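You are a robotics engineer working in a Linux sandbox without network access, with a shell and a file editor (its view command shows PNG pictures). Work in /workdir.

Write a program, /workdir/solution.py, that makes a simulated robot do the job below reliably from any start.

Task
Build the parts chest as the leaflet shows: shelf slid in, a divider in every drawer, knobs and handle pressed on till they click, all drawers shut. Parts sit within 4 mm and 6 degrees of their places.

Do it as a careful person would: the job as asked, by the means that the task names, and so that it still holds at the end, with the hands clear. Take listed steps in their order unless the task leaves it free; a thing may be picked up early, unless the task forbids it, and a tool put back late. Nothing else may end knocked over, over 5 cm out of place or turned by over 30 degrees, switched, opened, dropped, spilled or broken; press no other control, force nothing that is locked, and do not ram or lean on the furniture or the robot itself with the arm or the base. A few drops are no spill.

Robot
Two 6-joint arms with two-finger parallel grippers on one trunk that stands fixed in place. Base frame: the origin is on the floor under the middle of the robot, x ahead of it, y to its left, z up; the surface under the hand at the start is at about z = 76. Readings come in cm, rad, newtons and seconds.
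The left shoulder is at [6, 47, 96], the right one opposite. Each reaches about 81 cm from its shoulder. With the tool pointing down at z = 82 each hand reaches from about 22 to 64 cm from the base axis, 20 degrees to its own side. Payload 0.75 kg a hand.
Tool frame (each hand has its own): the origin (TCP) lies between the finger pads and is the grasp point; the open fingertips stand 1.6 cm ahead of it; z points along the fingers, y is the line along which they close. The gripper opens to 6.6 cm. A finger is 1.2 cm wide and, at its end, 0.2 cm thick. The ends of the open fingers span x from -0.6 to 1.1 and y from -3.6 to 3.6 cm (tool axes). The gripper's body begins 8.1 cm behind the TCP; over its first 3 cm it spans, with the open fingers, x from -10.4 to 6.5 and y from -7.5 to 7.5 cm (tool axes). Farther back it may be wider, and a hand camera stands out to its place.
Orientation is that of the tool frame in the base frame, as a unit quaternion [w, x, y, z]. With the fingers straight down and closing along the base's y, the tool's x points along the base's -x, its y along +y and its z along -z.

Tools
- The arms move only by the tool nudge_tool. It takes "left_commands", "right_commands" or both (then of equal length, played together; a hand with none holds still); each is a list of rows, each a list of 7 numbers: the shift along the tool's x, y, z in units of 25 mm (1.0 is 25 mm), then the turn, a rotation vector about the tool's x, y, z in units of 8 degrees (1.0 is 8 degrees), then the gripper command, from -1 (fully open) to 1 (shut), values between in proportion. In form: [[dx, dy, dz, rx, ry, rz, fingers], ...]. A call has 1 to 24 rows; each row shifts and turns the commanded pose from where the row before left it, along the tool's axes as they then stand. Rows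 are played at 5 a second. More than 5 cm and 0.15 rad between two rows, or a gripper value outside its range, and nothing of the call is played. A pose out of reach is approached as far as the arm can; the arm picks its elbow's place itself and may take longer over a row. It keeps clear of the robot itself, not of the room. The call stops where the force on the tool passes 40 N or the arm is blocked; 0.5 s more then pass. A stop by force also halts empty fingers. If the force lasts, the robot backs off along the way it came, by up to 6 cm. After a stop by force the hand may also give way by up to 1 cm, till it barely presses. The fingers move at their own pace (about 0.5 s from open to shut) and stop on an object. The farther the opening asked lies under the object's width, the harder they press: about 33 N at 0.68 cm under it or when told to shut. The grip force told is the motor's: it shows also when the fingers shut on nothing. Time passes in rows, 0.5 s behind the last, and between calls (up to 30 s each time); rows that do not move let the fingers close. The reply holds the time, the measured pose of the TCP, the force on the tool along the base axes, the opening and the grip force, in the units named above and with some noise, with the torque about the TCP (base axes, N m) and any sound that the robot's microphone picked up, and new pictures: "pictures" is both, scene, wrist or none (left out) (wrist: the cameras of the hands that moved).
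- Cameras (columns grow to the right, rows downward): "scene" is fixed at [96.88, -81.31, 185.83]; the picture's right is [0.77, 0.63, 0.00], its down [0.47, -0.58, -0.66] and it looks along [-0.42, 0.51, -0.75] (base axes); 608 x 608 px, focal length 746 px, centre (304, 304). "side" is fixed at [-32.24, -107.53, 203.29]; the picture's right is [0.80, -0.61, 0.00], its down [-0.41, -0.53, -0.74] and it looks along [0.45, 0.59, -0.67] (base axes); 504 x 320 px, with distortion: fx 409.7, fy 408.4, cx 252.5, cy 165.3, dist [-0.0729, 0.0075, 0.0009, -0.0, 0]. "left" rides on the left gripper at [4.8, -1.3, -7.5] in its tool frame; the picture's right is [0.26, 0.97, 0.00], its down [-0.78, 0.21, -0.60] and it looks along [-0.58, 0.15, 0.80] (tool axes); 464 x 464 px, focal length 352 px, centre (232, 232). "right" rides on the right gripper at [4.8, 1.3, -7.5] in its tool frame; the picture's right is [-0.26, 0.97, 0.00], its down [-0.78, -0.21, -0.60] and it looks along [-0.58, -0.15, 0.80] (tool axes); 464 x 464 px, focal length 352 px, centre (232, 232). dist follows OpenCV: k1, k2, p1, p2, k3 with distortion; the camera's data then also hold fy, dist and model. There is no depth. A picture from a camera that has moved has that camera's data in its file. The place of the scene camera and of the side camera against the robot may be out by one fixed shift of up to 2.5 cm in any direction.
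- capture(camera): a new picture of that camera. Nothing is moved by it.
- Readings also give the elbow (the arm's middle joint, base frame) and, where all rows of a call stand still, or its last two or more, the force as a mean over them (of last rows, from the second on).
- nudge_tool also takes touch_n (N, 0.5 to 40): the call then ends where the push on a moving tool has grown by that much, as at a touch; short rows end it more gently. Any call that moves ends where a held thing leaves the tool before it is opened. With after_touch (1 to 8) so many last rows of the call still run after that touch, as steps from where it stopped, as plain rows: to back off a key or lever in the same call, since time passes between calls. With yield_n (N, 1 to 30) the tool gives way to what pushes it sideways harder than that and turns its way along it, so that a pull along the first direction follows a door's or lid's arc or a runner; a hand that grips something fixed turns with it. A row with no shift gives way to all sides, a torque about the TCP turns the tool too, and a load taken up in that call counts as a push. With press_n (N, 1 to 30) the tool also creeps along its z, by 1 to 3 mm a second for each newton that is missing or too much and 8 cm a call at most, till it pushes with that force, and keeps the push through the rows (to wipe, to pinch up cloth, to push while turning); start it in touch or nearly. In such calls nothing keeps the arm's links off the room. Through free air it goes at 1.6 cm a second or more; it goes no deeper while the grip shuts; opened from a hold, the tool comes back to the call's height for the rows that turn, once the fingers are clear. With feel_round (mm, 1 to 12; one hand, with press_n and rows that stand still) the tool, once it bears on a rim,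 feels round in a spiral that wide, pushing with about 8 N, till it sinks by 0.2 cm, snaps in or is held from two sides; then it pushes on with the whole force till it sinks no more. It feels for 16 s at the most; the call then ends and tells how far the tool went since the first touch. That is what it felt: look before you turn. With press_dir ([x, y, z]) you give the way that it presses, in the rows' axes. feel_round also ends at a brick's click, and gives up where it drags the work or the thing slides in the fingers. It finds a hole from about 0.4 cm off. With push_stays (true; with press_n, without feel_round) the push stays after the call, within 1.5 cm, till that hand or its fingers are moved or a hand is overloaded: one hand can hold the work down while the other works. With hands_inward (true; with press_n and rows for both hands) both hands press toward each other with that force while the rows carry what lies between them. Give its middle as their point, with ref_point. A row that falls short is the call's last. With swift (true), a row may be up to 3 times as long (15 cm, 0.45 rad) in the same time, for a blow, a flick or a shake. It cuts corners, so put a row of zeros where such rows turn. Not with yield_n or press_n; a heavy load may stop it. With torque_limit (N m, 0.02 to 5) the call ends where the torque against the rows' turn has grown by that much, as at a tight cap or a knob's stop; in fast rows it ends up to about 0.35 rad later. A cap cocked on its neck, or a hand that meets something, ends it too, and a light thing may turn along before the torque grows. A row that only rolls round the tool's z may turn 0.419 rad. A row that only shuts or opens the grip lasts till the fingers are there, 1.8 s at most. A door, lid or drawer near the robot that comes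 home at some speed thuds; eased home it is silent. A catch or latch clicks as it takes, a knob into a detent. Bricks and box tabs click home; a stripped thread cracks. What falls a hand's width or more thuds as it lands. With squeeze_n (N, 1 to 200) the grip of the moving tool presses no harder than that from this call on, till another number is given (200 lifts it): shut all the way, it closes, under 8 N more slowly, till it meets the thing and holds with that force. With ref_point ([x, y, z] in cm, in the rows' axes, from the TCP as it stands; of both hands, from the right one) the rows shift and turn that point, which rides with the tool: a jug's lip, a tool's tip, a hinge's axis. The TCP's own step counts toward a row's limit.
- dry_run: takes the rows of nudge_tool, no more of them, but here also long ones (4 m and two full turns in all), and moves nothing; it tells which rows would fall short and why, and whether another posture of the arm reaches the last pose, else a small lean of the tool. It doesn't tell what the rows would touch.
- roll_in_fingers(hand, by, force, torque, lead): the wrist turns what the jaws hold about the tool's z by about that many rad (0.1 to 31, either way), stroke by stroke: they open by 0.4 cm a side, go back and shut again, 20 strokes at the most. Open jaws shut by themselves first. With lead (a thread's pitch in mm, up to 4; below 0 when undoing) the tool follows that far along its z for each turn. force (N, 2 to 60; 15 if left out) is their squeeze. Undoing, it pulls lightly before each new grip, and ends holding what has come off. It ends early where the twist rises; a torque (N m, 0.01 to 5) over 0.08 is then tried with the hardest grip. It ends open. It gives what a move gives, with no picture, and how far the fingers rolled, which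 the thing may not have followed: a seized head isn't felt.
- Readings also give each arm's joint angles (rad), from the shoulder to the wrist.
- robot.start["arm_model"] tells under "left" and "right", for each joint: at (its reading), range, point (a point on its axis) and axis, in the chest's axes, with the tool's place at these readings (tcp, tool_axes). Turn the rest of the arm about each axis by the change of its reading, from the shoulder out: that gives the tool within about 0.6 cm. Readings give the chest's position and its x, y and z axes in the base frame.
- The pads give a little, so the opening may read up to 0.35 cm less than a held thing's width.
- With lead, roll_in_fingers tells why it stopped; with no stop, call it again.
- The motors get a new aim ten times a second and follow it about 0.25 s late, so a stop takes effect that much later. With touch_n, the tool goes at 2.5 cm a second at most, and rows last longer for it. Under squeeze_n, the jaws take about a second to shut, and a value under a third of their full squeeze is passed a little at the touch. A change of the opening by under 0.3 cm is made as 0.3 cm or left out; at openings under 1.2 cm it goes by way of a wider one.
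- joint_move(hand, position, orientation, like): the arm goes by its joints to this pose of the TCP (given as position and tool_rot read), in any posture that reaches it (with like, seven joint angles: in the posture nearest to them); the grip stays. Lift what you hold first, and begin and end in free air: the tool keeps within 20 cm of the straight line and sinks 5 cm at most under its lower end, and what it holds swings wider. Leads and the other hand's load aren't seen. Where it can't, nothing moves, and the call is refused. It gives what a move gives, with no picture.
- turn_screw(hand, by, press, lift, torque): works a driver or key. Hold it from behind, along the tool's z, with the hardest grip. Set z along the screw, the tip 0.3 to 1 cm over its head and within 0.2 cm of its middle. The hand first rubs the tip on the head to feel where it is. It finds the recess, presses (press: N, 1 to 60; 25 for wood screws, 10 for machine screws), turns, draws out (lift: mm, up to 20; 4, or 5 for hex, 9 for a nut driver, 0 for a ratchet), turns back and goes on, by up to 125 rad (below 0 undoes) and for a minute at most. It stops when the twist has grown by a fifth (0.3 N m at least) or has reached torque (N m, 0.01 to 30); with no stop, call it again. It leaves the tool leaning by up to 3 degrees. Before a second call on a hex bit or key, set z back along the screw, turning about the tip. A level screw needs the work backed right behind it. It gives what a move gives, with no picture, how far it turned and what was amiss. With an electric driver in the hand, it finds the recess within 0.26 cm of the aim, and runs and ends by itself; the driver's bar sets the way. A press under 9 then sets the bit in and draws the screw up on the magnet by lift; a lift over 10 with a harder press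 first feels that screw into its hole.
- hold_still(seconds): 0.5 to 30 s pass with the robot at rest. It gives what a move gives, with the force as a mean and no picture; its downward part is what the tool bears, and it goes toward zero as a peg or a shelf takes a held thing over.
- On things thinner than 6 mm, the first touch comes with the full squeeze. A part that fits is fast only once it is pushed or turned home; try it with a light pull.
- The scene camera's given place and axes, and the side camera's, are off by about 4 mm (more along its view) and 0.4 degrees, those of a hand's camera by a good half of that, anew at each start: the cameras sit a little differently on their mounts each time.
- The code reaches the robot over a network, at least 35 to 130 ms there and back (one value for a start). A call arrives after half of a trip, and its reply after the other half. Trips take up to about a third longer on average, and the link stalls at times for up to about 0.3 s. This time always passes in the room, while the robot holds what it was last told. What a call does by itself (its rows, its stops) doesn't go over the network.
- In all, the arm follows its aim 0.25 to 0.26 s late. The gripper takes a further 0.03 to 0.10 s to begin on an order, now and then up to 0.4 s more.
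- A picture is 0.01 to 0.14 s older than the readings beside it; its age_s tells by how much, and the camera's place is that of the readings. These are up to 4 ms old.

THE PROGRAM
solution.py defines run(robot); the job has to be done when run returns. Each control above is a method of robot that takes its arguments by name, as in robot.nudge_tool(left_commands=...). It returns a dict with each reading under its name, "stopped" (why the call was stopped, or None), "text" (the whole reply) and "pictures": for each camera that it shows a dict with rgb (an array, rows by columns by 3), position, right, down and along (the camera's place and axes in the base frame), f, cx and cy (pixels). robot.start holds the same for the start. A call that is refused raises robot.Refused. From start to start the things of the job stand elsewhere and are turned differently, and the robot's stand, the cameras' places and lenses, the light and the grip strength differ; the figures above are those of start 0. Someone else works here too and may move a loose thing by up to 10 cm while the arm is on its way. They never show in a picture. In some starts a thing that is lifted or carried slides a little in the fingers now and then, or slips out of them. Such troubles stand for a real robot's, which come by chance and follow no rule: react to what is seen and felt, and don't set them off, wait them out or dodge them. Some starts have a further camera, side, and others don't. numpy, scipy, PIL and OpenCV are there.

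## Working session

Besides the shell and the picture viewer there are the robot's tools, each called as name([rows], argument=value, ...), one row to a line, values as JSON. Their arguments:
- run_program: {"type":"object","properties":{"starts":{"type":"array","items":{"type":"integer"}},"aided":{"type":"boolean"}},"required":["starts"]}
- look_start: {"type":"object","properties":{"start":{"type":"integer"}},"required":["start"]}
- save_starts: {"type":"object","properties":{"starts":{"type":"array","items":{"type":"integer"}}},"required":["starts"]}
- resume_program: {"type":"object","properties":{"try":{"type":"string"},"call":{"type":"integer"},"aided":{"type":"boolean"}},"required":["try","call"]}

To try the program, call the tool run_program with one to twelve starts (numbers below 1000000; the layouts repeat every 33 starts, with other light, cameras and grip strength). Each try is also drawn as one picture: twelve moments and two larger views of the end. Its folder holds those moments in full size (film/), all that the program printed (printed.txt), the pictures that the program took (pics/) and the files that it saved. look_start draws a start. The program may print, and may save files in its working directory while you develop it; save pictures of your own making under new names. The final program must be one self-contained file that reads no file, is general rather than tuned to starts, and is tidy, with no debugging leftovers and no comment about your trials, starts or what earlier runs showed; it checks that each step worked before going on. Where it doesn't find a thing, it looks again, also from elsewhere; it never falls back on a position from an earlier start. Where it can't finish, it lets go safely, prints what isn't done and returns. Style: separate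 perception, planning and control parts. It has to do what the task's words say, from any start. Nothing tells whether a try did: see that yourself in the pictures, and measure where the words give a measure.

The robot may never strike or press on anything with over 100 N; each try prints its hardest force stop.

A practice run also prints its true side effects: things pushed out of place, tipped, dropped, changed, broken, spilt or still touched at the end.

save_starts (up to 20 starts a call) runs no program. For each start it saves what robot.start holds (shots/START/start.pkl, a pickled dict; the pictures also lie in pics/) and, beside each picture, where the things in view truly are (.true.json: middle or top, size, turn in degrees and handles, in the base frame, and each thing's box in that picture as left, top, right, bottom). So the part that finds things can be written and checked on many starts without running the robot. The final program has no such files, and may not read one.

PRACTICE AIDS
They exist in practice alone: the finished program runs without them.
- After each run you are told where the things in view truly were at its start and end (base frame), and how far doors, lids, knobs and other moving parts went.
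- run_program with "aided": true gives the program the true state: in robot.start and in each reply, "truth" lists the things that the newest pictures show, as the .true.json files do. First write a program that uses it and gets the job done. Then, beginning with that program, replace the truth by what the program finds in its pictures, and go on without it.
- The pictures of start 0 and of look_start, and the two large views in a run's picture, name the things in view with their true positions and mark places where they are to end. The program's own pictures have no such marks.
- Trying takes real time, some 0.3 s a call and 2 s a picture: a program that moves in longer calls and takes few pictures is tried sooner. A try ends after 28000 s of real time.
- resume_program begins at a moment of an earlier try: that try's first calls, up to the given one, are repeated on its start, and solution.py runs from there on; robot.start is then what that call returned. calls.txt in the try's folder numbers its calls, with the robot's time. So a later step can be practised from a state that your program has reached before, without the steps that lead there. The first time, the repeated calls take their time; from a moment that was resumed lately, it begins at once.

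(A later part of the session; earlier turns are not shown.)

```bash
cd /workdir/dev && cat src/00_head.py src/10_geometry.py src/20_kinematics.py src/25_shapes.py
```

```text
"""Builds the parts chest: shelf, six dividers, six knobs, six drawers and the handle, in this order."""

import copy
import functools
import itertools
import math

import cv2
import numpy as np

cv2.setNumThreads(1)


class Failure(Exception):
    """A step did not work."""
# ---------------------------------------------------------------------------
# Geometry: poses are 4 x 4 matrices, lengths are in cm, angles in rad
# ---------------------------------------------------------------------------

X, Y, Z = np.eye(3)
DEG = math.pi / 180
TABLE_Z = 76.0


def rotation(vector):
    return cv2.Rodrigues(np.asarray(vector, float))[0]


def rotation_vector(matrix):
    axis = 0.5 * np.array([matrix[2, 1] - matrix[1, 2], matrix[0, 2] - matrix[2, 0],
                           matrix[1, 0] - matrix[0, 1]])
    sine, cosine = np.linalg.norm(axis), 0.5 * (np.trace(matrix) - 1)
    if cosine < -0.99:
        return cv2.Rodrigues(np.ascontiguousarray(matrix))[0].ravel()
    return axis * (math.atan2(sine, cosine) / sine if sine > 1e-9 else 1.0)


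def quaternion_matrix(q):
    w, x, y, z = np.asarray(q, float) / np.linalg.norm(q)
    return np.array([[1 - 2 * (y * y + z * z), 2 * (x * y - w * z), 2 * (x * z + w * y)],
                     [2 * (x * y + w * z), 1 - 2 * (x * x + z * z), 2 * (y * z - w * x)],
                     [2 * (x * z - w * y), 2 * (y * z + w * x), 1 - 2 * (x * x + y * y)]])


def rot_x(angle):
    c, s = math.cos(angle), math.sin(angle)
    return np.array([[1.0, 0, 0], [0, c, -s], [0, s, c]])


def rot_y(angle):
    c, s = math.cos(angle), math.sin(angle)
    return np.array([[c, 0, s], [0, 1.0, 0], [-s, 0, c]])


def rot_z(angle):
    c, s = math.cos(angle), math.sin(angle)
    return np.array([[c, -s, 0], [s, c, 0], [0, 0, 1.0]])


def pose(position=(0, 0, 0), axes=None):
    result = np.eye(4)
    result[:3, 3] = position
    if axes is not None:
        result[:3, :3] = axes
    return result


def flat_pose(x, y, yaw, z=TABLE_Z):
    return pose((x, y, z), rot_z(yaw))


def inverse(frame):
    return pose(-frame[:3, :3].T @ frame[:3, 3], frame[:3, :3].T)


def apply(frame, points):
    return np.asarray(points, float) @ frame[:3, :3].T + frame[:3, 3]


def apply_each(frames, points):
    """The points as each of many frames places them."""
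    return (frames[:, :3, :3] @ points.T + frames[:, :3, 3:]).transpose(0, 2, 1)


def shifted(frames, offset):
    result = np.array(frames)
    result[..., :3, 3] += offset
    return result


def turned(frame, angle=math.pi):
    return frame @ pose(axes=rot_z(angle))


def distance(first, second):
    return float(np.linalg.norm(first[:3, 3] - second[:3, 3]))


def nudged(frame, twist):
    """The frame shifted and turned about its own origin, both along the outer axes."""
    return pose(frame[:3, 3] + twist[:3], rotation(twist[3:]) @ frame[:3, :3])


def difference(start, end):
    """The twist for which nudged(start, twist) is end."""
    return np.r_[end[:3, 3] - start[:3, 3], rotation_vector(end[:3, :3] @ start[:3, :3].T)]


def blend(start, end, share):
    return nudged(start, share * difference(start, end))


def yaw_of(frame):
    return math.atan2(frame[1, 0], frame[0, 0])


def wrap(angle):
    return (angle + math.pi) % (2 * math.pi) - math.pi


def ramp(values, start, end):
    return np.clip((values - start) / (end - start), 0, 1)


def unit(vector):
    return np.asarray(vector, float) / np.linalg.norm(vector)


def cross(a, b):
    return np.stack([a[..., 1] * b[..., 2] - a[..., 2] * b[..., 1],
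                     a[..., 2] * b[..., 0] - a[..., 0] * b[..., 2],
                     a[..., 0] * b[..., 1] - a[..., 1] * b[..., 0]], -1)


def tool_axes(yaw=0.0, pitch=0.0, lean=0.0):
    """Fingers down, the camera looking toward yaw; pitch swings them that way, lean to its left."""
    return rot_z(yaw) @ rot_x(lean) @ rot_y(-pitch) @ np.diag([-1.0, 1.0, -1.0])
# ---------------------------------------------------------------------------
# Kinematics
# ---------------------------------------------------------------------------

SIDES = ("left", "right")
UPPER_ARM = np.array([5.955, 0.0, 30.0])
FOREARM = 30.0
HAND_LENGTH = 19.98
JOINT_LOW = np.array([-3.0, -1.75, 0.36, -2.98, -1.78, -2.98])
JOINT_HIGH = np.array([3.0, 1.19, 3.0, 2.98, 2.14, 2.98])

# Sections of a finger from its tip back: z, least and most x, inner and outer y beyond half the opening
FINGER = np.array([(1.6, -0.1, 0.88, 0.0, 0.12), (-3.3, -1.85, 1.9, 0.5, 2.3), (-4.0, -2.15, 2.6, 0.55, 2.6),
                   (-4.7, -2.5, 2.9, 0.6, 2.8), (-5.7, -2.9, 2.8, 0.6, 2.8), (-7.7, -2.2, 2.2, 0.6, 2.8)])
FINGERTIP = np.array([0.4, 0.0, 1.58])
# Centres of the balls that cover the gripper's rail, cameras, motor and wrist
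BALL_RADIUS = 1.5
BALLS = np.array([(x, y, -9.1) for x in (-2.4, 0.8) for y in np.linspace(-6.3, 6.3, 6)]
                 + [(x, side * y, z) for side in (1, -1) for x, y, z in (
                     (5.3, 1.5, -8.7), (3.2, 1.5, -9.5), (-5.5, 1.8, -10.9), (-8.0, 1.8, -10.9), (-10.6, 1.8, -10.9),
                     (-10.6, 1.8, -13.0), (-2.7, 1.8, -15.5), (0.7, 1.8, -12.5), (0.7, 1.8, -15.5),
                     (-2.3, 2.3, -20.0), (2.3, 2.3, -20.0))])


@functools.lru_cache
def finger_points(opening):
    """Points along the fingers' outer edges."""
    depths = np.array([1.6, 0.7, -0.4, -1.7, -3.3, -4.7, -6.2])
    low, high, _, outer = (np.interp(-depths, -FINGER[:, 0], column) for column in FINGER.T[1:])
    return np.vstack([np.c_[x, side * (opening / 2 + outer), depths] for x in (low, high) for side in (1, -1)])


def finger_corners(section, opening, side):
    z, low, high, inner, outer = section
    return np.array([(x, side * (opening / 2 + y), z) for x in (low, high) for y in (inner, outer)])


class Arm:
    """One arm's chain, with the joint offsets and the camera mount that calibration finds."""

    def __init__(self, side, start):
        self.side = side
        self.sign = 1.0 if side == "left" else -1.0
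        shoulder = np.array(start["arm_model"][side]["point"][1], float)
        self.shoulder = np.round(shoulder + start["chest position"], 1)
        self.joint_signs = np.array([-self.sign, 1, 1, -self.sign, 1, -self.sign])
        along = unit([-0.577, 0.1527 * self.sign, 0.8024])
        right = unit(np.cross(along, Z) * self.sign) * self.sign
        self.nominal_mount = pose((4.77, -1.26 * self.sign, -7.505),
                                  np.c_[right, np.cross(along, right), along])
        self.set_calibration(np.zeros(12))
        self.bench_colour = np.ones(3)

    def set_calibration(self, values):
        self.calibration = np.array(values, float)
        self.offsets = self.calibration[:6]
        self.mount = nudged(self.nominal_mount, self.calibration[6:])

    def chain(self, q):
        """The tool's pose, the joints' axes and a point on each axis."""
        base = rot_z(q[0])
        elbow = self.shoulder + base @ rot_y(q[1]) @ UPPER_ARM
        forearm = base @ rot_y(q[1] + q[2])
        wrist = elbow + forearm[:, 2] * FOREARM
        rolled = forearm @ rot_z(q[3])
        hand = rolled @ rot_y(q[4])
        axes = np.array([Z, base[:, 1], base[:, 1], forearm[:, 2], rolled[:, 1], hand[:, 2]])
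        points = np.array([self.shoulder, self.shoulder, elbow, wrist, wrist, wrist])
        return pose(wrist + hand[:, 2] * HAND_LENGTH, hand @ rot_z(q[5])), axes, points

    def forward(self, q):
        return self.chain(q)[0]

    def jacobian(self, q, point=None):
        tool, axes, points = self.chain(q)
        point = tool[:3, 3] if point is None else point
        return np.vstack([cross(axes, point - points).T, axes.T])

    def solve(self, tools):
        """Joint angles, with the wrist bent downward, for any array of poses; NaN where out of reach."""
        wrist = tools[..., :3, 3] - HAND_LENGTH * tools[..., :3, 2] - self.shoulder
        radius, height = np.hypot(wrist[..., 0], wrist[..., 1]), wrist[..., 2]
        upper, crank = math.hypot(UPPER_ARM[0], UPPER_ARM[2]), math.atan2(UPPER_ARM[0], UPPER_ARM[2])
        cosine = (radius ** 2 + height ** 2 - upper ** 2 - FOREARM ** 2) / (2 * upper * FOREARM)
        bend = np.arccos(np.where(np.abs(cosine) <= 1, cosine, np.nan))
        swing = np.arctan2(wrist[..., 1], wrist[..., 0])
        slope = np.arctan2(radius, height) - np.arctan2(FOREARM * np.sin(bend), upper + FOREARM * cosine) + bend
        outward = np.cos(swing)[..., None] * tools[..., 0, :3] + np.sin(swing)[..., None] * tools[..., 1, :3]
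        across = np.cos(swing)[..., None] * tools[..., 1, :3] - np.sin(swing)[..., None] * tools[..., 0, :3]
        along = np.sin(slope)[..., None] * outward + np.cos(slope)[..., None] * tools[..., 2, :3]
        below = np.cos(slope) * outward[..., 2] - np.sin(slope) * tools[..., 2, 2]
        return np.stack([swing, slope - bend - crank, bend + crank, np.arctan2(across[..., 2], below),
                         np.arccos(np.clip(along[..., 2], -1, 1)), np.arctan2(along[..., 1], -along[..., 0])], -1)

    def room(self, q):
        """How far the joint that is nearest to a limit is from it."""
        motors = q - self.offsets
        return np.nan_to_num(np.minimum(motors - JOINT_LOW, JOINT_HIGH - motors).min(-1), nan=-1)

    def strain(self, tools):
        """How awkward poses are: 0 when easy, some units near the limits and infinite beyond them."""
        q = self.solve(tools)
        room = self.room(q)
        awkward = (3 * ramp(room, 0.45, 0.08) + 3 * ramp(q[..., 4], 0.6, 0.2) ** 2
                   + 2 * ramp(np.abs(q[..., 3]), 1.0, 2.0))
        return np.where((room > 0.08) & (q[..., 4] > 0.2) & (np.abs(q[..., 3]) < 2.0), awkward, np.inf)

    def within_reach(self, tool, radius=59.2):
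        """The pose, drawn level toward the shoulder if it is too far from it."""
        wrist = tool[:3, 3] - HAND_LENGTH * tool[:3, 2] - self.shoulder
        excess = math.hypot(wrist[0], wrist[1]) - math.sqrt(max(radius ** 2 - wrist[2] ** 2, 0))
        return shifted(tool, -max(excess, 0) * unit(wrist * (1, 1, 0)))

    def motor_angles(self, reply):
        """The joint readings, sharpened with the finer readings of the tool and the elbow."""
        q = np.array(reply[self.side + "_joint angles"], float)[[0, 1, 3, 4, 5, 6]] * self.joint_signs
        tool, axes, points = self.chain(q)
        told = pose(reply[self.side + "_position"], quaternion_matrix(reply[self.side + "_tool_rot"]))
        elbow = np.zeros((3, 6))
        elbow[:, :2] = cross(axes[:2], points[2] - points[:2]).T
        rows = np.vstack([self.jacobian(q), elbow, np.eye(6)])
        misses = np.r_[difference(tool, told), reply[self.side + "_elbow"] - points[2], np.zeros(6)]
        weights = 1 / np.repeat([0.01, 0.001, 0.02, 0.0006, 0.0006], 3)
        return q + np.linalg.lstsq(rows * weights[:, None], misses * weights, rcond=None)[0]
# ---------------------------------------------------------------------------
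# The parts' shapes. A part's x runs from its front to its back, its z upward.
# ---------------------------------------------------------------------------


class Shape:
    """Solid boxes, and the edges that show in pictures, cut into short pieces.

    An edge is (start, end, radius); one with a radius is the axis of a rod whose outline shows.
    A lump is a cloud of points on a round body whose outline shows.
    """

    def __init__(self, name, boxes, edges, piece=1.0, opaque=True, lumps=()):
        self.name, self.opaque, self.lumps = name, opaque, list(lumps)
        bounds = np.sort(np.array(boxes, float).reshape(-1, 3, 2), axis=2)
        self.centres, self.halves = bounds.mean(2), np.diff(bounds, axis=2)[..., 0] / 2
        self.low, self.high = bounds[..., 0].min(0, initial=0), bounds[..., 1].max(0, initial=0)
        self.middle = (self.low + self.high) / 2
        pieces = []
        for start, end, radius in edges:
            start, end = np.array(start, float), np.array(end, float)
            count = max(1, round(np.linalg.norm(end - start) / piece))
            pieces += [np.r_[start + (end - start) * (index + 0.5) / count, (end - start) / count, side]
                       for index in range(count) for side in {radius, -radius}]
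        pieces = np.reshape(pieces, (-1, 7))
        self.points, self.spans, self.radii = pieces[:, :3], pieces[:, 3:6], pieces[:, 6]

    def underside(self):
        """Points on the bottom and round the top of the box that holds the shape."""
        xs, ys = (np.linspace(low, high, int((high - low) / 1.6) + 2) for low, high in zip(self.low, self.high[:2]))
        return np.array([(x, y, self.low[2]) for x in xs for y in ys]
                        + [(x, y, self.high[2]) for x in xs[[0, -1]] for y in ys[[0, -1]]])

    def joined(self, other, offset, marked=True):
        """This shape with another set square into it, whose edges count only if it is marked."""
        whole = copy.copy(self)
        if other.opaque:
            whole.centres = np.vstack([self.centres, other.centres + offset])
            whole.halves = np.vstack([self.halves, other.halves])
        if marked:
            whole.points = np.vstack([self.points, other.points + offset])
            whole.spans, whole.radii = np.vstack([self.spans, other.spans]), np.r_[self.radii, other.radii]
            whole.lumps = self.lumps + [lump + offset for lump in other.lumps]
        return whole


def strokes(*points, radius=0.0):
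    return [(start, end, radius) for start, end in zip(points, points[1:])]


def loop(*points):
    return strokes(*points, points[0])


def level_loop(x0, x1, half_width, z):
    return loop((x0, -half_width, z), (x1, -half_width, z), (x1, half_width, z), (x0, half_width, z))


def circle(centre, radius, u, v, count=10):
    reach = radius * (1 + 3.3 / count ** 2)
    return loop(*[centre + reach * (math.cos(angle) * u + math.sin(angle) * v)
                  for angle in np.arange(count) * 2 * math.pi / count])


def lathed(*profile):
    return np.array([(x, radius * math.cos(angle), radius * math.sin(angle))
                     for x, radius in profile for angle in np.arange(0, 360, 15) * DEG])


def both_sides(edges):
    flip = np.array([1, -1, 1])
    return edges + [(start * flip, end * flip, radius) for start, end, radius in edges]


def block_edges(half_depth, half_width, height):
    return (level_loop(-half_depth, half_depth, half_width, height)
            + level_loop(-half_depth, half_depth, half_width, 0)
            + both_sides([((x, half_width, 0), (x, half_width, height), 0.0)
                          for x in (-half_depth, half_depth)]))


def paired(x0, x1, y0, y1, z0, z1):
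    return [(x0, x1, y0, y1, z0, z1), (x0, x1, -y0, -y1, z0, z1)]


def block(name, half_depth, half_width, height):
    return Shape(name, [(-half_depth, half_depth, -half_width, half_width, 0, height)],
                 block_edges(half_depth, half_width, height))


CASE_FRONT, CASE_FLOOR, CASE_LEDGE, CASE_TOP, SOCKET_TOP = -4.45, 1.35, 5.48, 9.85, 10.7
BAY_PITCH, SOCKET_Y = 5.58, 4.0
SHELF_PLATE, RIB_Y, RIB_TOP = 0.12, 2.79, 1.5
MOUTH_EDGES = ([edge for z in (1.23, CASE_FLOOR, 9.72) for edge in strokes((-4.45, -8.35, z), (-4.45, 8.35, z))]
               + both_sides([((-4.33, y, CASE_FLOOR), (-4.33, y, 2.73), 0.0) for y in (2.73, 2.85)]))
CASE = Shape(
    "case",
    [(-4.45, 4.45, -8.5, 8.5, 0, CASE_FLOOR), (-4.45, 4.45, -8.5, 8.5, 9.72, CASE_TOP),
     (4.3, 4.45, -8.5, 8.5, 0, CASE_TOP), *paired(-4.45, 4.45, 8.35, 8.5, 0, CASE_TOP),
     *paired(-0.55, 0.55, 3.45, 4.55, CASE_TOP, SOCKET_TOP)],
    block_edges(4.45, 8.5, CASE_TOP) + MOUTH_EDGES
    + both_sides(circle((0, SOCKET_Y, SOCKET_TOP), 0.7, X, Y, 8) + circle((0, SOCKET_Y, SOCKET_TOP), 0.35, X, Y, 6)
                 + strokes((0, SOCKET_Y, 10.0), (0, SOCKET_Y, 10.65), radius=0.7)),
    piece=1.4)

SHELF = Shape(
    "shelf",
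    [(-4.2, 4.2, -8.2, 8.2, 0, SHELF_PLATE), *paired(-4.2, 4.2, 2.72, 2.84, 0, RIB_TOP)],
    both_sides(strokes((-4.2, 0, SHELF_PLATE), (-4.2, 7.95, SHELF_PLATE), (-3.6, 8.2, SHELF_PLATE),
                       (3.6, 8.2, SHELF_PLATE), (4.2, 7.95, SHELF_PLATE), (4.2, 0, SHELF_PLATE))
               + strokes((-4.2, 2.72, SHELF_PLATE), (-4.2, 2.72, RIB_TOP), (4.2, 2.72, RIB_TOP),
                         (4.2, 2.72, SHELF_PLATE))
               + strokes((-4.2, 0, 0), (-4.2, 7.95, 0)) + strokes((4.2, 0, 0), (4.2, 7.95, 0))
               + strokes((-4.2, 2.84, SHELF_PLATE), (-4.2, 2.84, RIB_TOP), (4.2, 2.84, RIB_TOP),
                         (4.2, 2.84, SHELF_PLATE))),
    piece=1.3)

DRAWER_END, DRAWER_SIDE, DRAWER_TOP, DRAWER_WALL = 4.16, 2.52, 3.6, 0.12
GROOVE = np.array([0.3, 0.0, DRAWER_WALL])
HOLE = np.array([-DRAWER_END, 0.0, 1.8])
DRAWER = Shape(
    "drawer",
    [(-4.16, 4.16, -2.52, 2.52, 0, 0.12), (-4.16, -4.04, -2.6, 2.6, 0, 3.6), (4.04, 4.16, -2.52, 2.52, 0, 3.6),
     *paired(-4.16, 4.16, 2.4, 2.52, 0, 3.6)],
    block_edges(DRAWER_END, DRAWER_SIDE, DRAWER_TOP) + level_loop(-4.04, 4.04, 2.4, DRAWER_TOP)
    + circle(HOLE, 0.38, Y, Z, 8))

DIVIDER_TOP = 3.2
DIVIDER = Shape(
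    "divider",
    [(-0.08, 0.08, -2.35, 2.35, 0, DIVIDER_TOP)],
    [edge for x in (-0.08, 0.08) for edge in loop((x, -2.35, 0), (x, 2.35, 0), (x, 2.35, 3.2), (x, -2.35, 3.2))],
    piece=0.8)

KNOB_RADIUS, KNOB_LENGTH, PIN_LENGTH = 0.8, 1.6, 0.8
KNOB = Shape(
    "knob", [(-KNOB_LENGTH, 0, -0.8, 0.8, -0.8, 0.8), (0, PIN_LENGTH, -0.3, 0.3, -0.3, 0.3)], [], opaque=False,
    lumps=[lathed((-1.6, 0.66), (-1.53, 0.76), (-1.4, 0.81), (-1.0, 0.82), (-0.55, 0.81), (0, 0.68)),
           lathed((0, 0.31), (0.3, 0.31), (0.6, 0.31), (0.8, 0.18))])

WIRE_RADIUS, COLLAR_RADIUS, BAR_Z, HANDLE_PIN = 0.46, 0.61, 2.55, 0.7
HANDLE = Shape(
    "handle",
    [(-0.46, 0.46, -4.3, 4.3, 2.1, 3.0), *paired(-0.5, 0.5, 3.5, 4.5, 0, 2.6),
     *paired(-0.28, 0.28, 3.72, 4.28, -HANDLE_PIN, 0)],
    both_sides(strokes((0, 0, BAR_Z), (0, 2.8, BAR_Z), (0, 3.4, 2.39), (0, 3.84, 1.95), (0, 4, 1.35), (0, 4, 0.4),
                       radius=WIRE_RADIUS)
               + strokes((0, 4, 0.3), (0, 4, 0), radius=COLLAR_RADIUS)
               + strokes((0, 4, -0.05), (0, 4, -0.5), radius=0.28)),
    piece=0.7, opaque=False)
HANDLE_LYING = pose((BAR_Z, 0, 0.55), rot_y(-math.pi / 2))

CASE_MARKS = Shape(
    "mouth", [],
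    MOUTH_EDGES + both_sides(strokes((-4.3, RIB_Y, 2.73), (3.0, RIB_Y, 2.73))
                             + strokes((-4.3, 8.35, CASE_FLOOR), (3.0, 8.35, CASE_FLOOR))), opaque=False)
DRAWER_MARKS = Shape(
    "hole and groove", [],
    circle(HOLE, 0.38, Y, Z, 10)
    + both_sides([((x, y, 0.6), (x, y, 3.2), 0.0) for x, y in ((0.44, 2.05), (0.72, 2.05), (0.72, 2.4))]),
    opaque=False)

RACK = block("rack", 3.2, 10.1, 1.6)
LONG_STRIP = block("long strip", 2.0, 11.75, 1.2)
SHORT_STRIP = block("short strip", 2.0, 5.5, 1.2)
REST = Shape("rest", [*paired(-4.0, 4.0, 4.3, 5.8, 0, 1.6), (-1.2, 1.2, -4.3, 4.3, 0, 0.8)],
             both_sides(loop((-4, 4.3, 1.6), (4, 4.3, 1.6), (4, 5.8, 1.6), (-4, 5.8, 1.6))))
LEAFLET_LEAN = 22 * DEG
LEAFLET = Shape("leaflet", [(0, 8, -21, 21, -1, 30.6)],
                loop((0, -21, 0.4), (0, 21, 0.4), (0, 21, 30.6), (0, -21, 30.6)), piece=2.5, opaque=False)


@functools.lru_cache
def hand_shape(opening):
    """A hand as it hides things from the other hand's camera."""
    depths = np.array([1.6, 0.6, -0.6, -2.0, -3.6, -7.7])
    low, high, inner, outer = (np.interp(-depths, -FINGER[:, 0], column) for column in FINGER.T[1:])
    fingers = [box for k in range(1, len(depths)) for box in paired(
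        low[k] - 0.1, high[k] + 0.1, opening / 2 + inner[k - 1], opening / 2 + outer[k] + 0.1, depths[k], depths[k - 1])]
    return Shape("hand", fingers + [(-3.9, 2.3, -7.7, 7.7, -10.4, -7.6), (2, 6.7, -3, 3, -10, -7.2),
                                    (-12, -3, -3.2, 3.2, -14.3, -9.5), (-4.1, 3, -3.2, 3.2, -23, -10)], [])
```

```bash
cd /workdir/dev && cat src/30_views.py src/40_edges.py
```

```text
# ---------------------------------------------------------------------------
# Perception: pictures and self-calibration
# ---------------------------------------------------------------------------


STUFFS = ("bench", "steel", "wood", "red", "green")


class View:
    """One picture of a hand's camera; its place and colours follow that arm's calibration."""

    def __init__(self, picture, arm, motors, opening):
        self.rgb = picture["rgb"]
        self.focal = picture["f"]
        self.centre = np.array([picture["cx"], picture["cy"]]) - 0.5
        self.arm, self.motors, self.opening = arm, motors, opening
        self.update()

    def update(self):
        self.tool = self.arm.forward(self.motors + self.arm.offsets)
        self.camera = self.tool @ self.arm.mount

    def tones(self):
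        """Lightness, warmth and greenness on a log scale, in which a change counts alike in light and shade."""
        balanced = cv2.transform(self.rgb.astype(np.float32), np.c_[np.diag(1 / self.arm.bench_colour), [16] * 3])
        logs = cv2.log(cv2.GaussianBlur(balanced, (0, 0), 0.7))
        return cv2.transform(logs, np.array([[1 / 3, 1 / 3, 1 / 3], [1.5, 0, -1.5], [-1, 2, -1]]))

    def stuffs(self):
        """For each stuff, how much each pixel looks like it, from 0 to 255."""
        light, warm, green = cv2.split(cv2.blur(self.tones, (3, 3)))
        leafy = ramp(green, 0.09, 0.17) * ramp(warm, 0.1, -0.05)
        layers = (ramp(np.abs(warm), 0.17, 0.1) * ramp(np.abs(green), 0.07, 0.04) * ramp(light, 3.7, 4.1),
                  ramp(warm, -0.1, -0.3) * (1 - leafy), ramp(warm, 0.2, 0.4) * ramp(green, -0.12, -0.02),
                  ramp(green, -0.15, -0.35), leafy)
        return {name: (255 * layer).astype(np.uint8) for name, layer in zip(STUFFS, layers)}

    def clear(self):
        """The pixels that the hand's own fingers leave free."""
        mask = np.ones(self.rgb.shape[:2], np.uint8)
        for side, index in itertools.product((1, -1), range(len(FINGER) - 1)):
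            corners = np.vstack([finger_corners(FINGER[index + k], self.opening, side) for k in (0, 1)])
            pixels, depths = self.project(apply(self.tool, corners))
            hull = cv2.convexHull(np.clip(pixels[depths > 0.2], -9000, 9000).astype(np.int32))
            cv2.fillConvexPoly(mask, hull, 0)
        return cv2.erode(mask, np.ones((9, 9), np.uint8), borderValue=0)

    def sample(self, image, points):
        cells = np.clip(self.project(points)[0] + 0.5, 0, np.array(image.shape[1::-1]) - 1).astype(int)
        return image[cells[..., 1], cells[..., 0]]

    def shows(self, points):
        return (self.project(points)[1] > 1) & (self.sample(self.clear, points) > 0)

    def shows_in_hand(self, points):
        """Which points lie between the fingers with neither finger before them."""
        local, eye = apply(inverse(self.tool), points), self.arm.mount[:3, 3]
        x, y, z = (local + np.linspace(0.01, 0.6, 25)[:, None, None] * (eye - local)).T
        low, high, inner, _ = (np.interp(-z, -FINGER[:, 0], column) for column in FINGER.T[1:])
        blocked = (z < 1.7) & (x > low - 0.1) & (x < high + 0.1) & (np.abs(y) > self.opening / 2 + inner - 0.02)
        return (np.abs(local[:, 1]) < self.opening / 2 + 0.3) & (np.abs(local[:, 2]) < 5) & ~blocked.any(1)

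    def project(self, points):
        """Pixels and depths of points in the base frame."""
        local = (np.asarray(points, float) - self.camera[:3, 3]) @ self.camera[:3, :3]
        depth = local[..., 2]
        return local[..., :2] / np.maximum(depth, 1e-3)[..., None] * self.focal + self.centre, depth

    def rays(self, pixels):
        flat = (np.asarray(pixels, float) - self.centre) / self.focal
        return flat @ self.camera[:3, :2].T + self.camera[:3, 2]

    def on_level(self, pixels, z):
        rays = self.rays(pixels)
        return self.camera[:3, 3] + rays * ((z - self.camera[2, 3]) / np.minimum(rays[..., 2:], -1e-3))

    def level_homography(self, corner, cell, z):
        """From the cells of a level grid (columns along x, rows along y) to pixels."""
        lens = np.array([[self.focal, 0, self.centre[0]], [0, self.focal, self.centre[1]], [0, 0, 1]])
        origin = np.array([corner[0], corner[1], z]) - self.camera[:3, 3]
        return lens @ self.camera[:3, :3].T @ np.c_[X * cell, Y * cell, origin]


def warp(image, homography, size):
    return cv2.warpPerspective(image, homography, size, flags=cv2.INTER_LINEAR | cv2.WARP_INVERSE_MAP)


def bench_colour(views):
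    """The bench's colour in one camera's pictures: the commonest among the bright pixels."""
    pixels = np.vstack([view.rgb[::6, ::6][view.clear[::6, ::6] > 0] for view in views]).astype(float)
    logs = np.log(pixels[(pixels.mean(1) > 90) & (pixels.max(1) < 250)] + 1)
    logs -= logs.mean(1, keepdims=True)
    colour = np.median(logs, axis=0)
    for _ in range(5):
        colour = logs[np.linalg.norm(logs - colour, axis=1) < 0.05].mean(0)
    return np.exp(colour)


def bench_features(view, cell=0.1, size=520):
    """Pixels, places and descriptors of the specks on the bench, found in a view from straight above."""
    middle = view.on_level(view.centre, TABLE_Z)[:2]
    corner = middle - cell * size / 2
    corner[0] = max(corner[0], 35.0)
    homography = view.level_homography(corner, cell, TABLE_Z)
    grey = cv2.cvtColor(view.rgb, cv2.COLOR_RGB2GRAY)
    top = warp(grey, homography, (size, size))
    mask = cv2.erode((top > 0.4 * np.percentile(grey, 80)).astype(np.uint8), np.ones((9, 9), np.uint8))
    keys, descriptors = cv2.SIFT_create(900, contrastThreshold=0.008).detectAndCompute(top, mask)
    if descriptors is None:
        return np.zeros((0, 2)), np.zeros((0, 2)), np.zeros((0, 128), np.float32)
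    cells = np.array([key.pt for key in keys]) - 0.25
    places = corner + cells * cell
    near = np.linalg.norm(places - view.camera[:2, 3], axis=1) < 1.7 * (view.camera[2, 3] - TABLE_Z)
    return cv2.perspectiveTransform(cells[None], homography)[0][near], places[near], descriptors[near]


def match_features(first, second, reach=7.0):
    """Indices of the features that two views share on one plane."""
    (_, places_a, a), (_, places_b, b) = first, second
    if min(len(a), len(b)) < 12:
        return None
    keep_a = np.flatnonzero(np.all((places_a > places_b.min(0) - 3) & (places_a < places_b.max(0) + 3), 1))
    keep_b = np.flatnonzero(np.all((places_b > places_a.min(0) - 3) & (places_b < places_a.max(0) + 3), 1))
    if min(len(keep_a), len(keep_b)) < 30:
        return None
    pairs = np.array([(keep_a[best.queryIdx], keep_b[best.trainIdx])
                      for best, other in cv2.BFMatcher().knnMatch(a[keep_a], b[keep_b], 2)
                      if best.distance < 0.8 * other.distance], int).reshape(-1, 2)
    pairs = pairs[np.linalg.norm(places_a[pairs[:, 0]] - places_b[pairs[:, 1]], axis=1) < reach]
    if len(pairs) < 10:
        return None
    _, agree = cv2.findHomography(places_a[pairs[:, 0]], places_b[pairs[:, 1]], cv2.RANSAC, 0.2)
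    return pairs[agree.ravel() > 0] if agree is not None and agree.sum() >= 10 else None


def bench_point_slopes(view, pixels):
    """Where pixels meet the bench, how that moves with the arm's calibration, and how far off it is."""
    eye = view.camera[:3, 3]
    points = view.on_level(pixels, TABLE_Z)
    rays = points - eye
    twists = np.zeros((6, 12))
    twists[:, :6] = view.arm.jacobian(view.motors + view.arm.offsets, eye)
    twists[:3, 6:9] = twists[3:, 9:] = view.tool[:3, :3]
    moves = twists[:3].T + cross(twists[3:].T[None], rays[:, None])
    slopes = moves[..., :2] - moves[..., 2:] * (rays[:, :2] / rays[:, 2:])[:, None]
    return points[:, :2], slopes.transpose(0, 2, 1), np.sum(rays ** 2, 1) / -rays[:, 2]


def calibrate(arms, views):
    """Finds both arms' joint offsets and camera mounts so that their views of the bench agree.

    Returns the typical disagreement that is left, in cm, and the number of agreeing points.
    """
    features = [bench_features(view) for view in views]
    links = []
    for i, j in itertools.combinations(range(len(views)), 2):
        pairs = match_features(features[i], features[j])
        if pairs is not None:
            links.append((i, j, features[i][0][pairs[:, 0]], features[j][0][pairs[:, 1]]))
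    if not links:
        return math.inf, 0
    spread = np.tile(np.r_[np.array([1.5, 0.6, 0.8, 3, 3, 4]) * DEG, [0.25] * 3, [0.2 * DEG] * 3], 2)
    values = np.concatenate([arms[side].calibration for side in SIDES])
    for step in range(16):
        normal, pull, gaps = np.diag(spread ** -2.0), -values / spread ** 2, []
        for i, j, pixels_i, pixels_j in links:
            rows, miss, distance = np.zeros((len(pixels_i), 2, 24)), 0.0, 0.0
            for view, pixels, sign in ((views[i], pixels_i, 1), (views[j], pixels_j, -1)):
                points, slopes, far = bench_point_slopes(view, pixels)
                first = 12 * SIDES.index(view.arm.side)
                rows[:, :, first:first + 12] += sign * slopes
                miss, distance = miss + sign * points, distance + far
            gap = np.linalg.norm(miss, axis=1)
            noise = max(0.001, 0.04 * 0.6 ** step) * distance
            weights = np.repeat(1 / (noise ** 2 + gap ** 2) / (1 + len(gap) / 25), 2)
            rows = rows.reshape(-1, 24)
            normal += rows.T @ (rows * weights[:, None])
            pull -= rows.T @ (weights * miss.ravel())
            gaps.append(gap)
        values = values + np.linalg.solve(normal, pull)
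        for index, side in enumerate(SIDES):
            arms[side].set_calibration(values[12 * index:12 * index + 12])
        for view in views:
            view.update()
    gaps = np.concatenate(gaps)
    return float(np.median(gaps)), int(np.sum(gaps < 0.15))
# ---------------------------------------------------------------------------
# Perception: fitting a shape's edges to pictures
# ---------------------------------------------------------------------------

PROFILE = np.arange(-40, 41)
RANDOM = np.random.default_rng(0)


class Solids:
    """The boxes of several placed shapes, for rays and distances."""

    def __init__(self, placed):
        placed = list(placed)
        self.centres = np.reshape([point for shape, frame in placed for point in apply(frame, shape.centres)], (-1, 3))
        self.halves = np.reshape([half for shape, _ in placed for half in shape.halves], (-1, 3))
        self.axes = np.reshape([frame[:3, :3] for shape, frame in placed for _ in shape.halves], (-1, 3, 3))

    def local(self, points, chosen=slice(None)):
        return (points[None] - self.centres[chosen, None]) @ self.axes[chosen]

    def hide(self, eye, points, slack=0.04):
        """Which points lie behind a box as seen from the eye."""
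        start = self.local(eye[None])
        ways = self.local(points) - start + 1e-9
        halves = np.maximum(self.halves - slack, 0.02)[:, None]
        first, second = (-halves - start) / ways, (halves - start) / ways
        enter, leave = np.minimum(first, second).max(2), np.maximum(first, second).min(2)
        return np.any((enter < leave) & (enter < 0.995) & (leave > 0), axis=0)


def lump_outlines(lumps, view):
    """Places and spans of the outlines of round bodies; the nearer ones hide the farther."""
    points, spans, hulls = [], [], []
    for lump in sorted(lumps, key=lambda cloud: np.linalg.norm(cloud.mean(0) - view.camera[:3, 3])):
        pixels = view.project(lump)[0].astype(np.float32)
        order = cv2.convexHull(pixels, returnPoints=False).ravel()
        for first, second in zip(order, np.roll(order, 1)):
            middle = tuple(map(float, (pixels[first] + pixels[second]) / 2))
            if all(cv2.pointPolygonTest(hull, middle, True) < -1 for hull in hulls):
                points.append((lump[first] + lump[second]) / 2)
                spans.append(lump[second] - lump[first])
        hulls.append(pixels[order])
    return np.array(points), np.array(spans)


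def seen_pieces(shape, frame, view, solids):
    """Places and spans of the pieces of a shape's edges that a picture can show."""
    eye = view.camera[:3, 3]
    points, spans = apply(frame, shape.points), shape.spans @ frame[:3, :3].T
    across = cross(spans, points - eye)
    points = points + across * (shape.radii / (np.linalg.norm(across, axis=1) + 1e-9))[:, None]
    if shape.lumps:
        outline = lump_outlines([apply(frame, lump) for lump in shape.lumps], view)
        points, spans = np.vstack([points, outline[0]]), np.vstack([spans, outline[1]])
    seen = view.shows(points) | view.shows_in_hand(points)
    seen[seen] = ~solids.hide(eye, points[seen])
    return points[seen], spans[seen]


def edge_profiles(shape, frame, views, others, ways):
    """For each piece of edge: how edge-like the picture is across it, and how the ways of moving shift it.

    Shifts are in steps of the profile, which are a pixel or less apart for small ways.
    """
    solids = Solids(list(others) + [(shape, frame)] * shape.opaque)
    strengths, slopes, steps = [np.zeros((0, len(PROFILE)))], [np.zeros((0, len(ways)))], [np.zeros(0)]
    for view in views:
        points, spans = seen_pieces(shape, frame, view, solids)
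        pixels = view.project(points)[0]
        along = view.project(points + spans / 2)[0] - view.project(points - spans / 2)[0]
        lengths = np.linalg.norm(along, axis=1)
        long = lengths > 1.5
        if not long.any():
            continue
        points, pixels, along = points[long], pixels[long], along[long]
        normals = along[:, ::-1] * (1, -1) / lengths[long, None]
        moves = ways[:, None, :3] + cross(ways[:, None, 3:], (points - frame[:3, 3])[None])
        slope = 100 * np.sum((view.project(points + moves / 100)[0] - pixels) * normals, axis=2).T
        step = np.maximum(0.4, np.linalg.norm(slope, axis=1) * 2.5 / PROFILE[-1])
        samples = (pixels[:, None, None] + (normals * step[:, None])[:, None, None] * PROFILE[:, None]
                   + along[:, None, None] * np.linspace(-0.4, 0.4, 5)[:, None, None]).astype(np.float32)
        samples = samples.reshape(-1, len(PROFILE), 2)
        tones = cv2.remap(view.tones, samples, None, cv2.INTER_LINEAR, borderMode=cv2.BORDER_REPLICATE)
        change = np.gradient(tones.reshape(len(points), 5, -1, 3).mean(1), axis=1)
        contrast = np.linalg.norm(change, axis=2) / np.minimum(step, 1.0)[:, None]
        clear = cv2.remap(view.clear, samples, None, cv2.INTER_NEAREST).reshape(len(points), 5, -1).min(1)
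        clear[~view.shows(points)] = 1
        strengths.append(np.where(clear > 0, contrast / (contrast + 0.06), 0.3))
        slopes.append(slope / step[:, None])
        steps.append(step)
    return np.vstack(strengths).astype(np.float32), np.vstack(slopes), np.concatenate(steps)


def sample_profiles(strengths, shifts):
    """Each profile's strength at a number of shifts."""
    rows = np.broadcast_to(np.arange(len(strengths), dtype=np.float32)[:, None], shifts.shape)
    return cv2.remap(strengths, (shifts + PROFILE[-1]).astype(np.float32), np.ascontiguousarray(rows),
                     cv2.INTER_LINEAR, borderMode=cv2.BORDER_REPLICATE)


def best_move(strengths, slopes, count):
    """The mix of the ways of moving that lays the pieces on the strongest edges, by an annealed search."""
    size = slopes.shape[1]
    curvature = slopes.T @ slopes / len(slopes)
    guesses = np.vstack([np.zeros(size), RANDOM.normal(size=(3 * count, size))])
    for blur in (4.0, 2.8, 2.0, 1.4, 1.0, 0.7, 0.4, 0.2, 0.1):
        smooth = cv2.GaussianBlur(strengths, (0, 1), max(blur / 2, 0.5))
        scores = sample_profiles(smooth, slopes @ guesses.T).sum(0) - 0.15 * np.sum(guesses ** 2, axis=1)
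        best = guesses[np.argsort(-scores)[:count // 16]]
        stride = np.linalg.cholesky(np.linalg.inv(curvature * size / blur ** 2 + np.eye(size) * 16 / blur))
        guesses = np.vstack([best, np.repeat(best, 15, axis=0) + RANDOM.normal(size=(15 * len(best), size)) @ stride.T])
    return best.mean(0)


def fit_edges(shape, frame, views, ways, others=(), rounds=(1.0, 0.25), count=320):
    """Lays a shape onto its edges in the pictures.

    ways are the twists, one standard deviation long, by which it may be off. Returns the pose,
    the share of the visible pieces that found an edge, and the number of those pieces.
    """
    ways = np.array(ways, float)
    for scale in rounds:
        strengths, slopes, _ = edge_profiles(shape, frame, views, others, ways * scale)
        if len(slopes) < 6:
            return frame, 0.0, 0
        frame = nudged(frame, best_move(strengths, slopes, count) @ ways * scale)
    return (frame, *edge_support(shape, frame, views, others))


def found_edges(strengths):
    """For each profile, how clearly it has an edge in its middle, from 0 to 1."""
    here = strengths[:, PROFILE[-1] - 2:PROFILE[-1] + 3].max(1)
    return np.clip((here - np.median(strengths, axis=1)) / 0.25, 0, 1)


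def edge_support(shape, frame, views, others=()):
    strengths = edge_profiles(shape, frame, views, others, np.zeros((1, 6)))[0]
    return (float(found_edges(strengths).mean()), len(strengths)) if len(strengths) else (0.0, 0)


def fit_widely(shape, frame, views, ways, others=()):
    """Like fit_edges, but a poor fit is tried again from farther off."""
    fit = fit_edges(shape, frame, views, ways, others)
    if fit[1] < 0.8 and fit[2] >= 12:
        wide = fit_edges(shape, frame, views, ways, others, (2.2, 0.6, 0.2), 640)
        if wide[1] > fit[1] + 0.1 and wide[2] > 0.6 * fit[2]:
            return wide
    return fit


def fit_together(sightings):
    """The one mix of ways that best explains several sightings (shape, frame, view, others, ways).

    Each sighting tells how the same ways show in it. Also returns the support and the count of each.
    """
    measured, qualities = [], []
    for shape, frame, view, others, ways in sightings:
        fitted, support, count = fit_widely(shape, frame, [view], np.linalg.qr(ways, mode="r"), others)
        log("  sighting", shape.name, view.arm.side, dd(frame, fitted), round(support, 2), count)
        shot("s", view, [(shape, fitted)])
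        qualities.append((support, count))
        if support > 0.5:
            strengths, slopes, steps = edge_profiles(shape, fitted, [view], others, np.eye(6) / 1000)
            rows = slopes * (1000 / 1.5 * steps * found_edges(strengths))[:, None]
            measured.append((rows @ ways.T, rows @ difference(frame, fitted)))
    mix, trust = np.zeros(len(sightings[0][4])), np.ones(len(measured))
    for _ in range(6):
        mix = np.linalg.solve(np.eye(len(mix)) + sum(t * rows.T @ rows for t, (rows, _) in zip(trust, measured)),
                              0 * mix + sum(t * rows.T @ seen for t, (rows, seen) in zip(trust, measured)))
        trust = [1 / (1 + np.sum((rows @ mix - seen) ** 2) / 10) for rows, seen in measured]
    log("  trust", np.round(trust, 2), round(mix @ mix, 1))
    return mix, qualities


def ways_about(ways, start, end):
    """Twists about one frame's origin, told about another's."""
    ways = np.array(ways, float)
    return np.c_[ways[:, :3] + cross(ways[:, 3:], end[:3, 3] - start[:3, 3]), ways[:, 3:]]


def free_ways(shift, turn):
    return np.diag([shift] * 3 + [turn] * 3)


def level_ways(shift, turn):
    return [np.r_[X * shift, 0, 0, 0], np.r_[Y * shift, 0, 0, 0], np.r_[0, 0, 0, Z * turn]]


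def tilting_ways(lift, tilt):
    return [np.r_[Z * lift, 0, 0, 0], np.r_[0, 0, 0, X * tilt], np.r_[0, 0, 0, Y * tilt]]


def held_ways(tool, frame, slide, swivel, wobble=1.0 * DEG):
    """A thing between the pads may slide along them and swivel on them, but hardly move otherwise."""
    x, y, z = tool[:3, :3].T
    lever = frame[:3, 3] - apply(tool, Z * 0.8)
    return ([np.r_[shift, 0, 0, 0] for shift in (x * slide, y * 0.04, z * slide)]
            + [np.r_[cross(turn, lever), turn] for turn in (x * wobble, y * swivel, z * wobble)])
```

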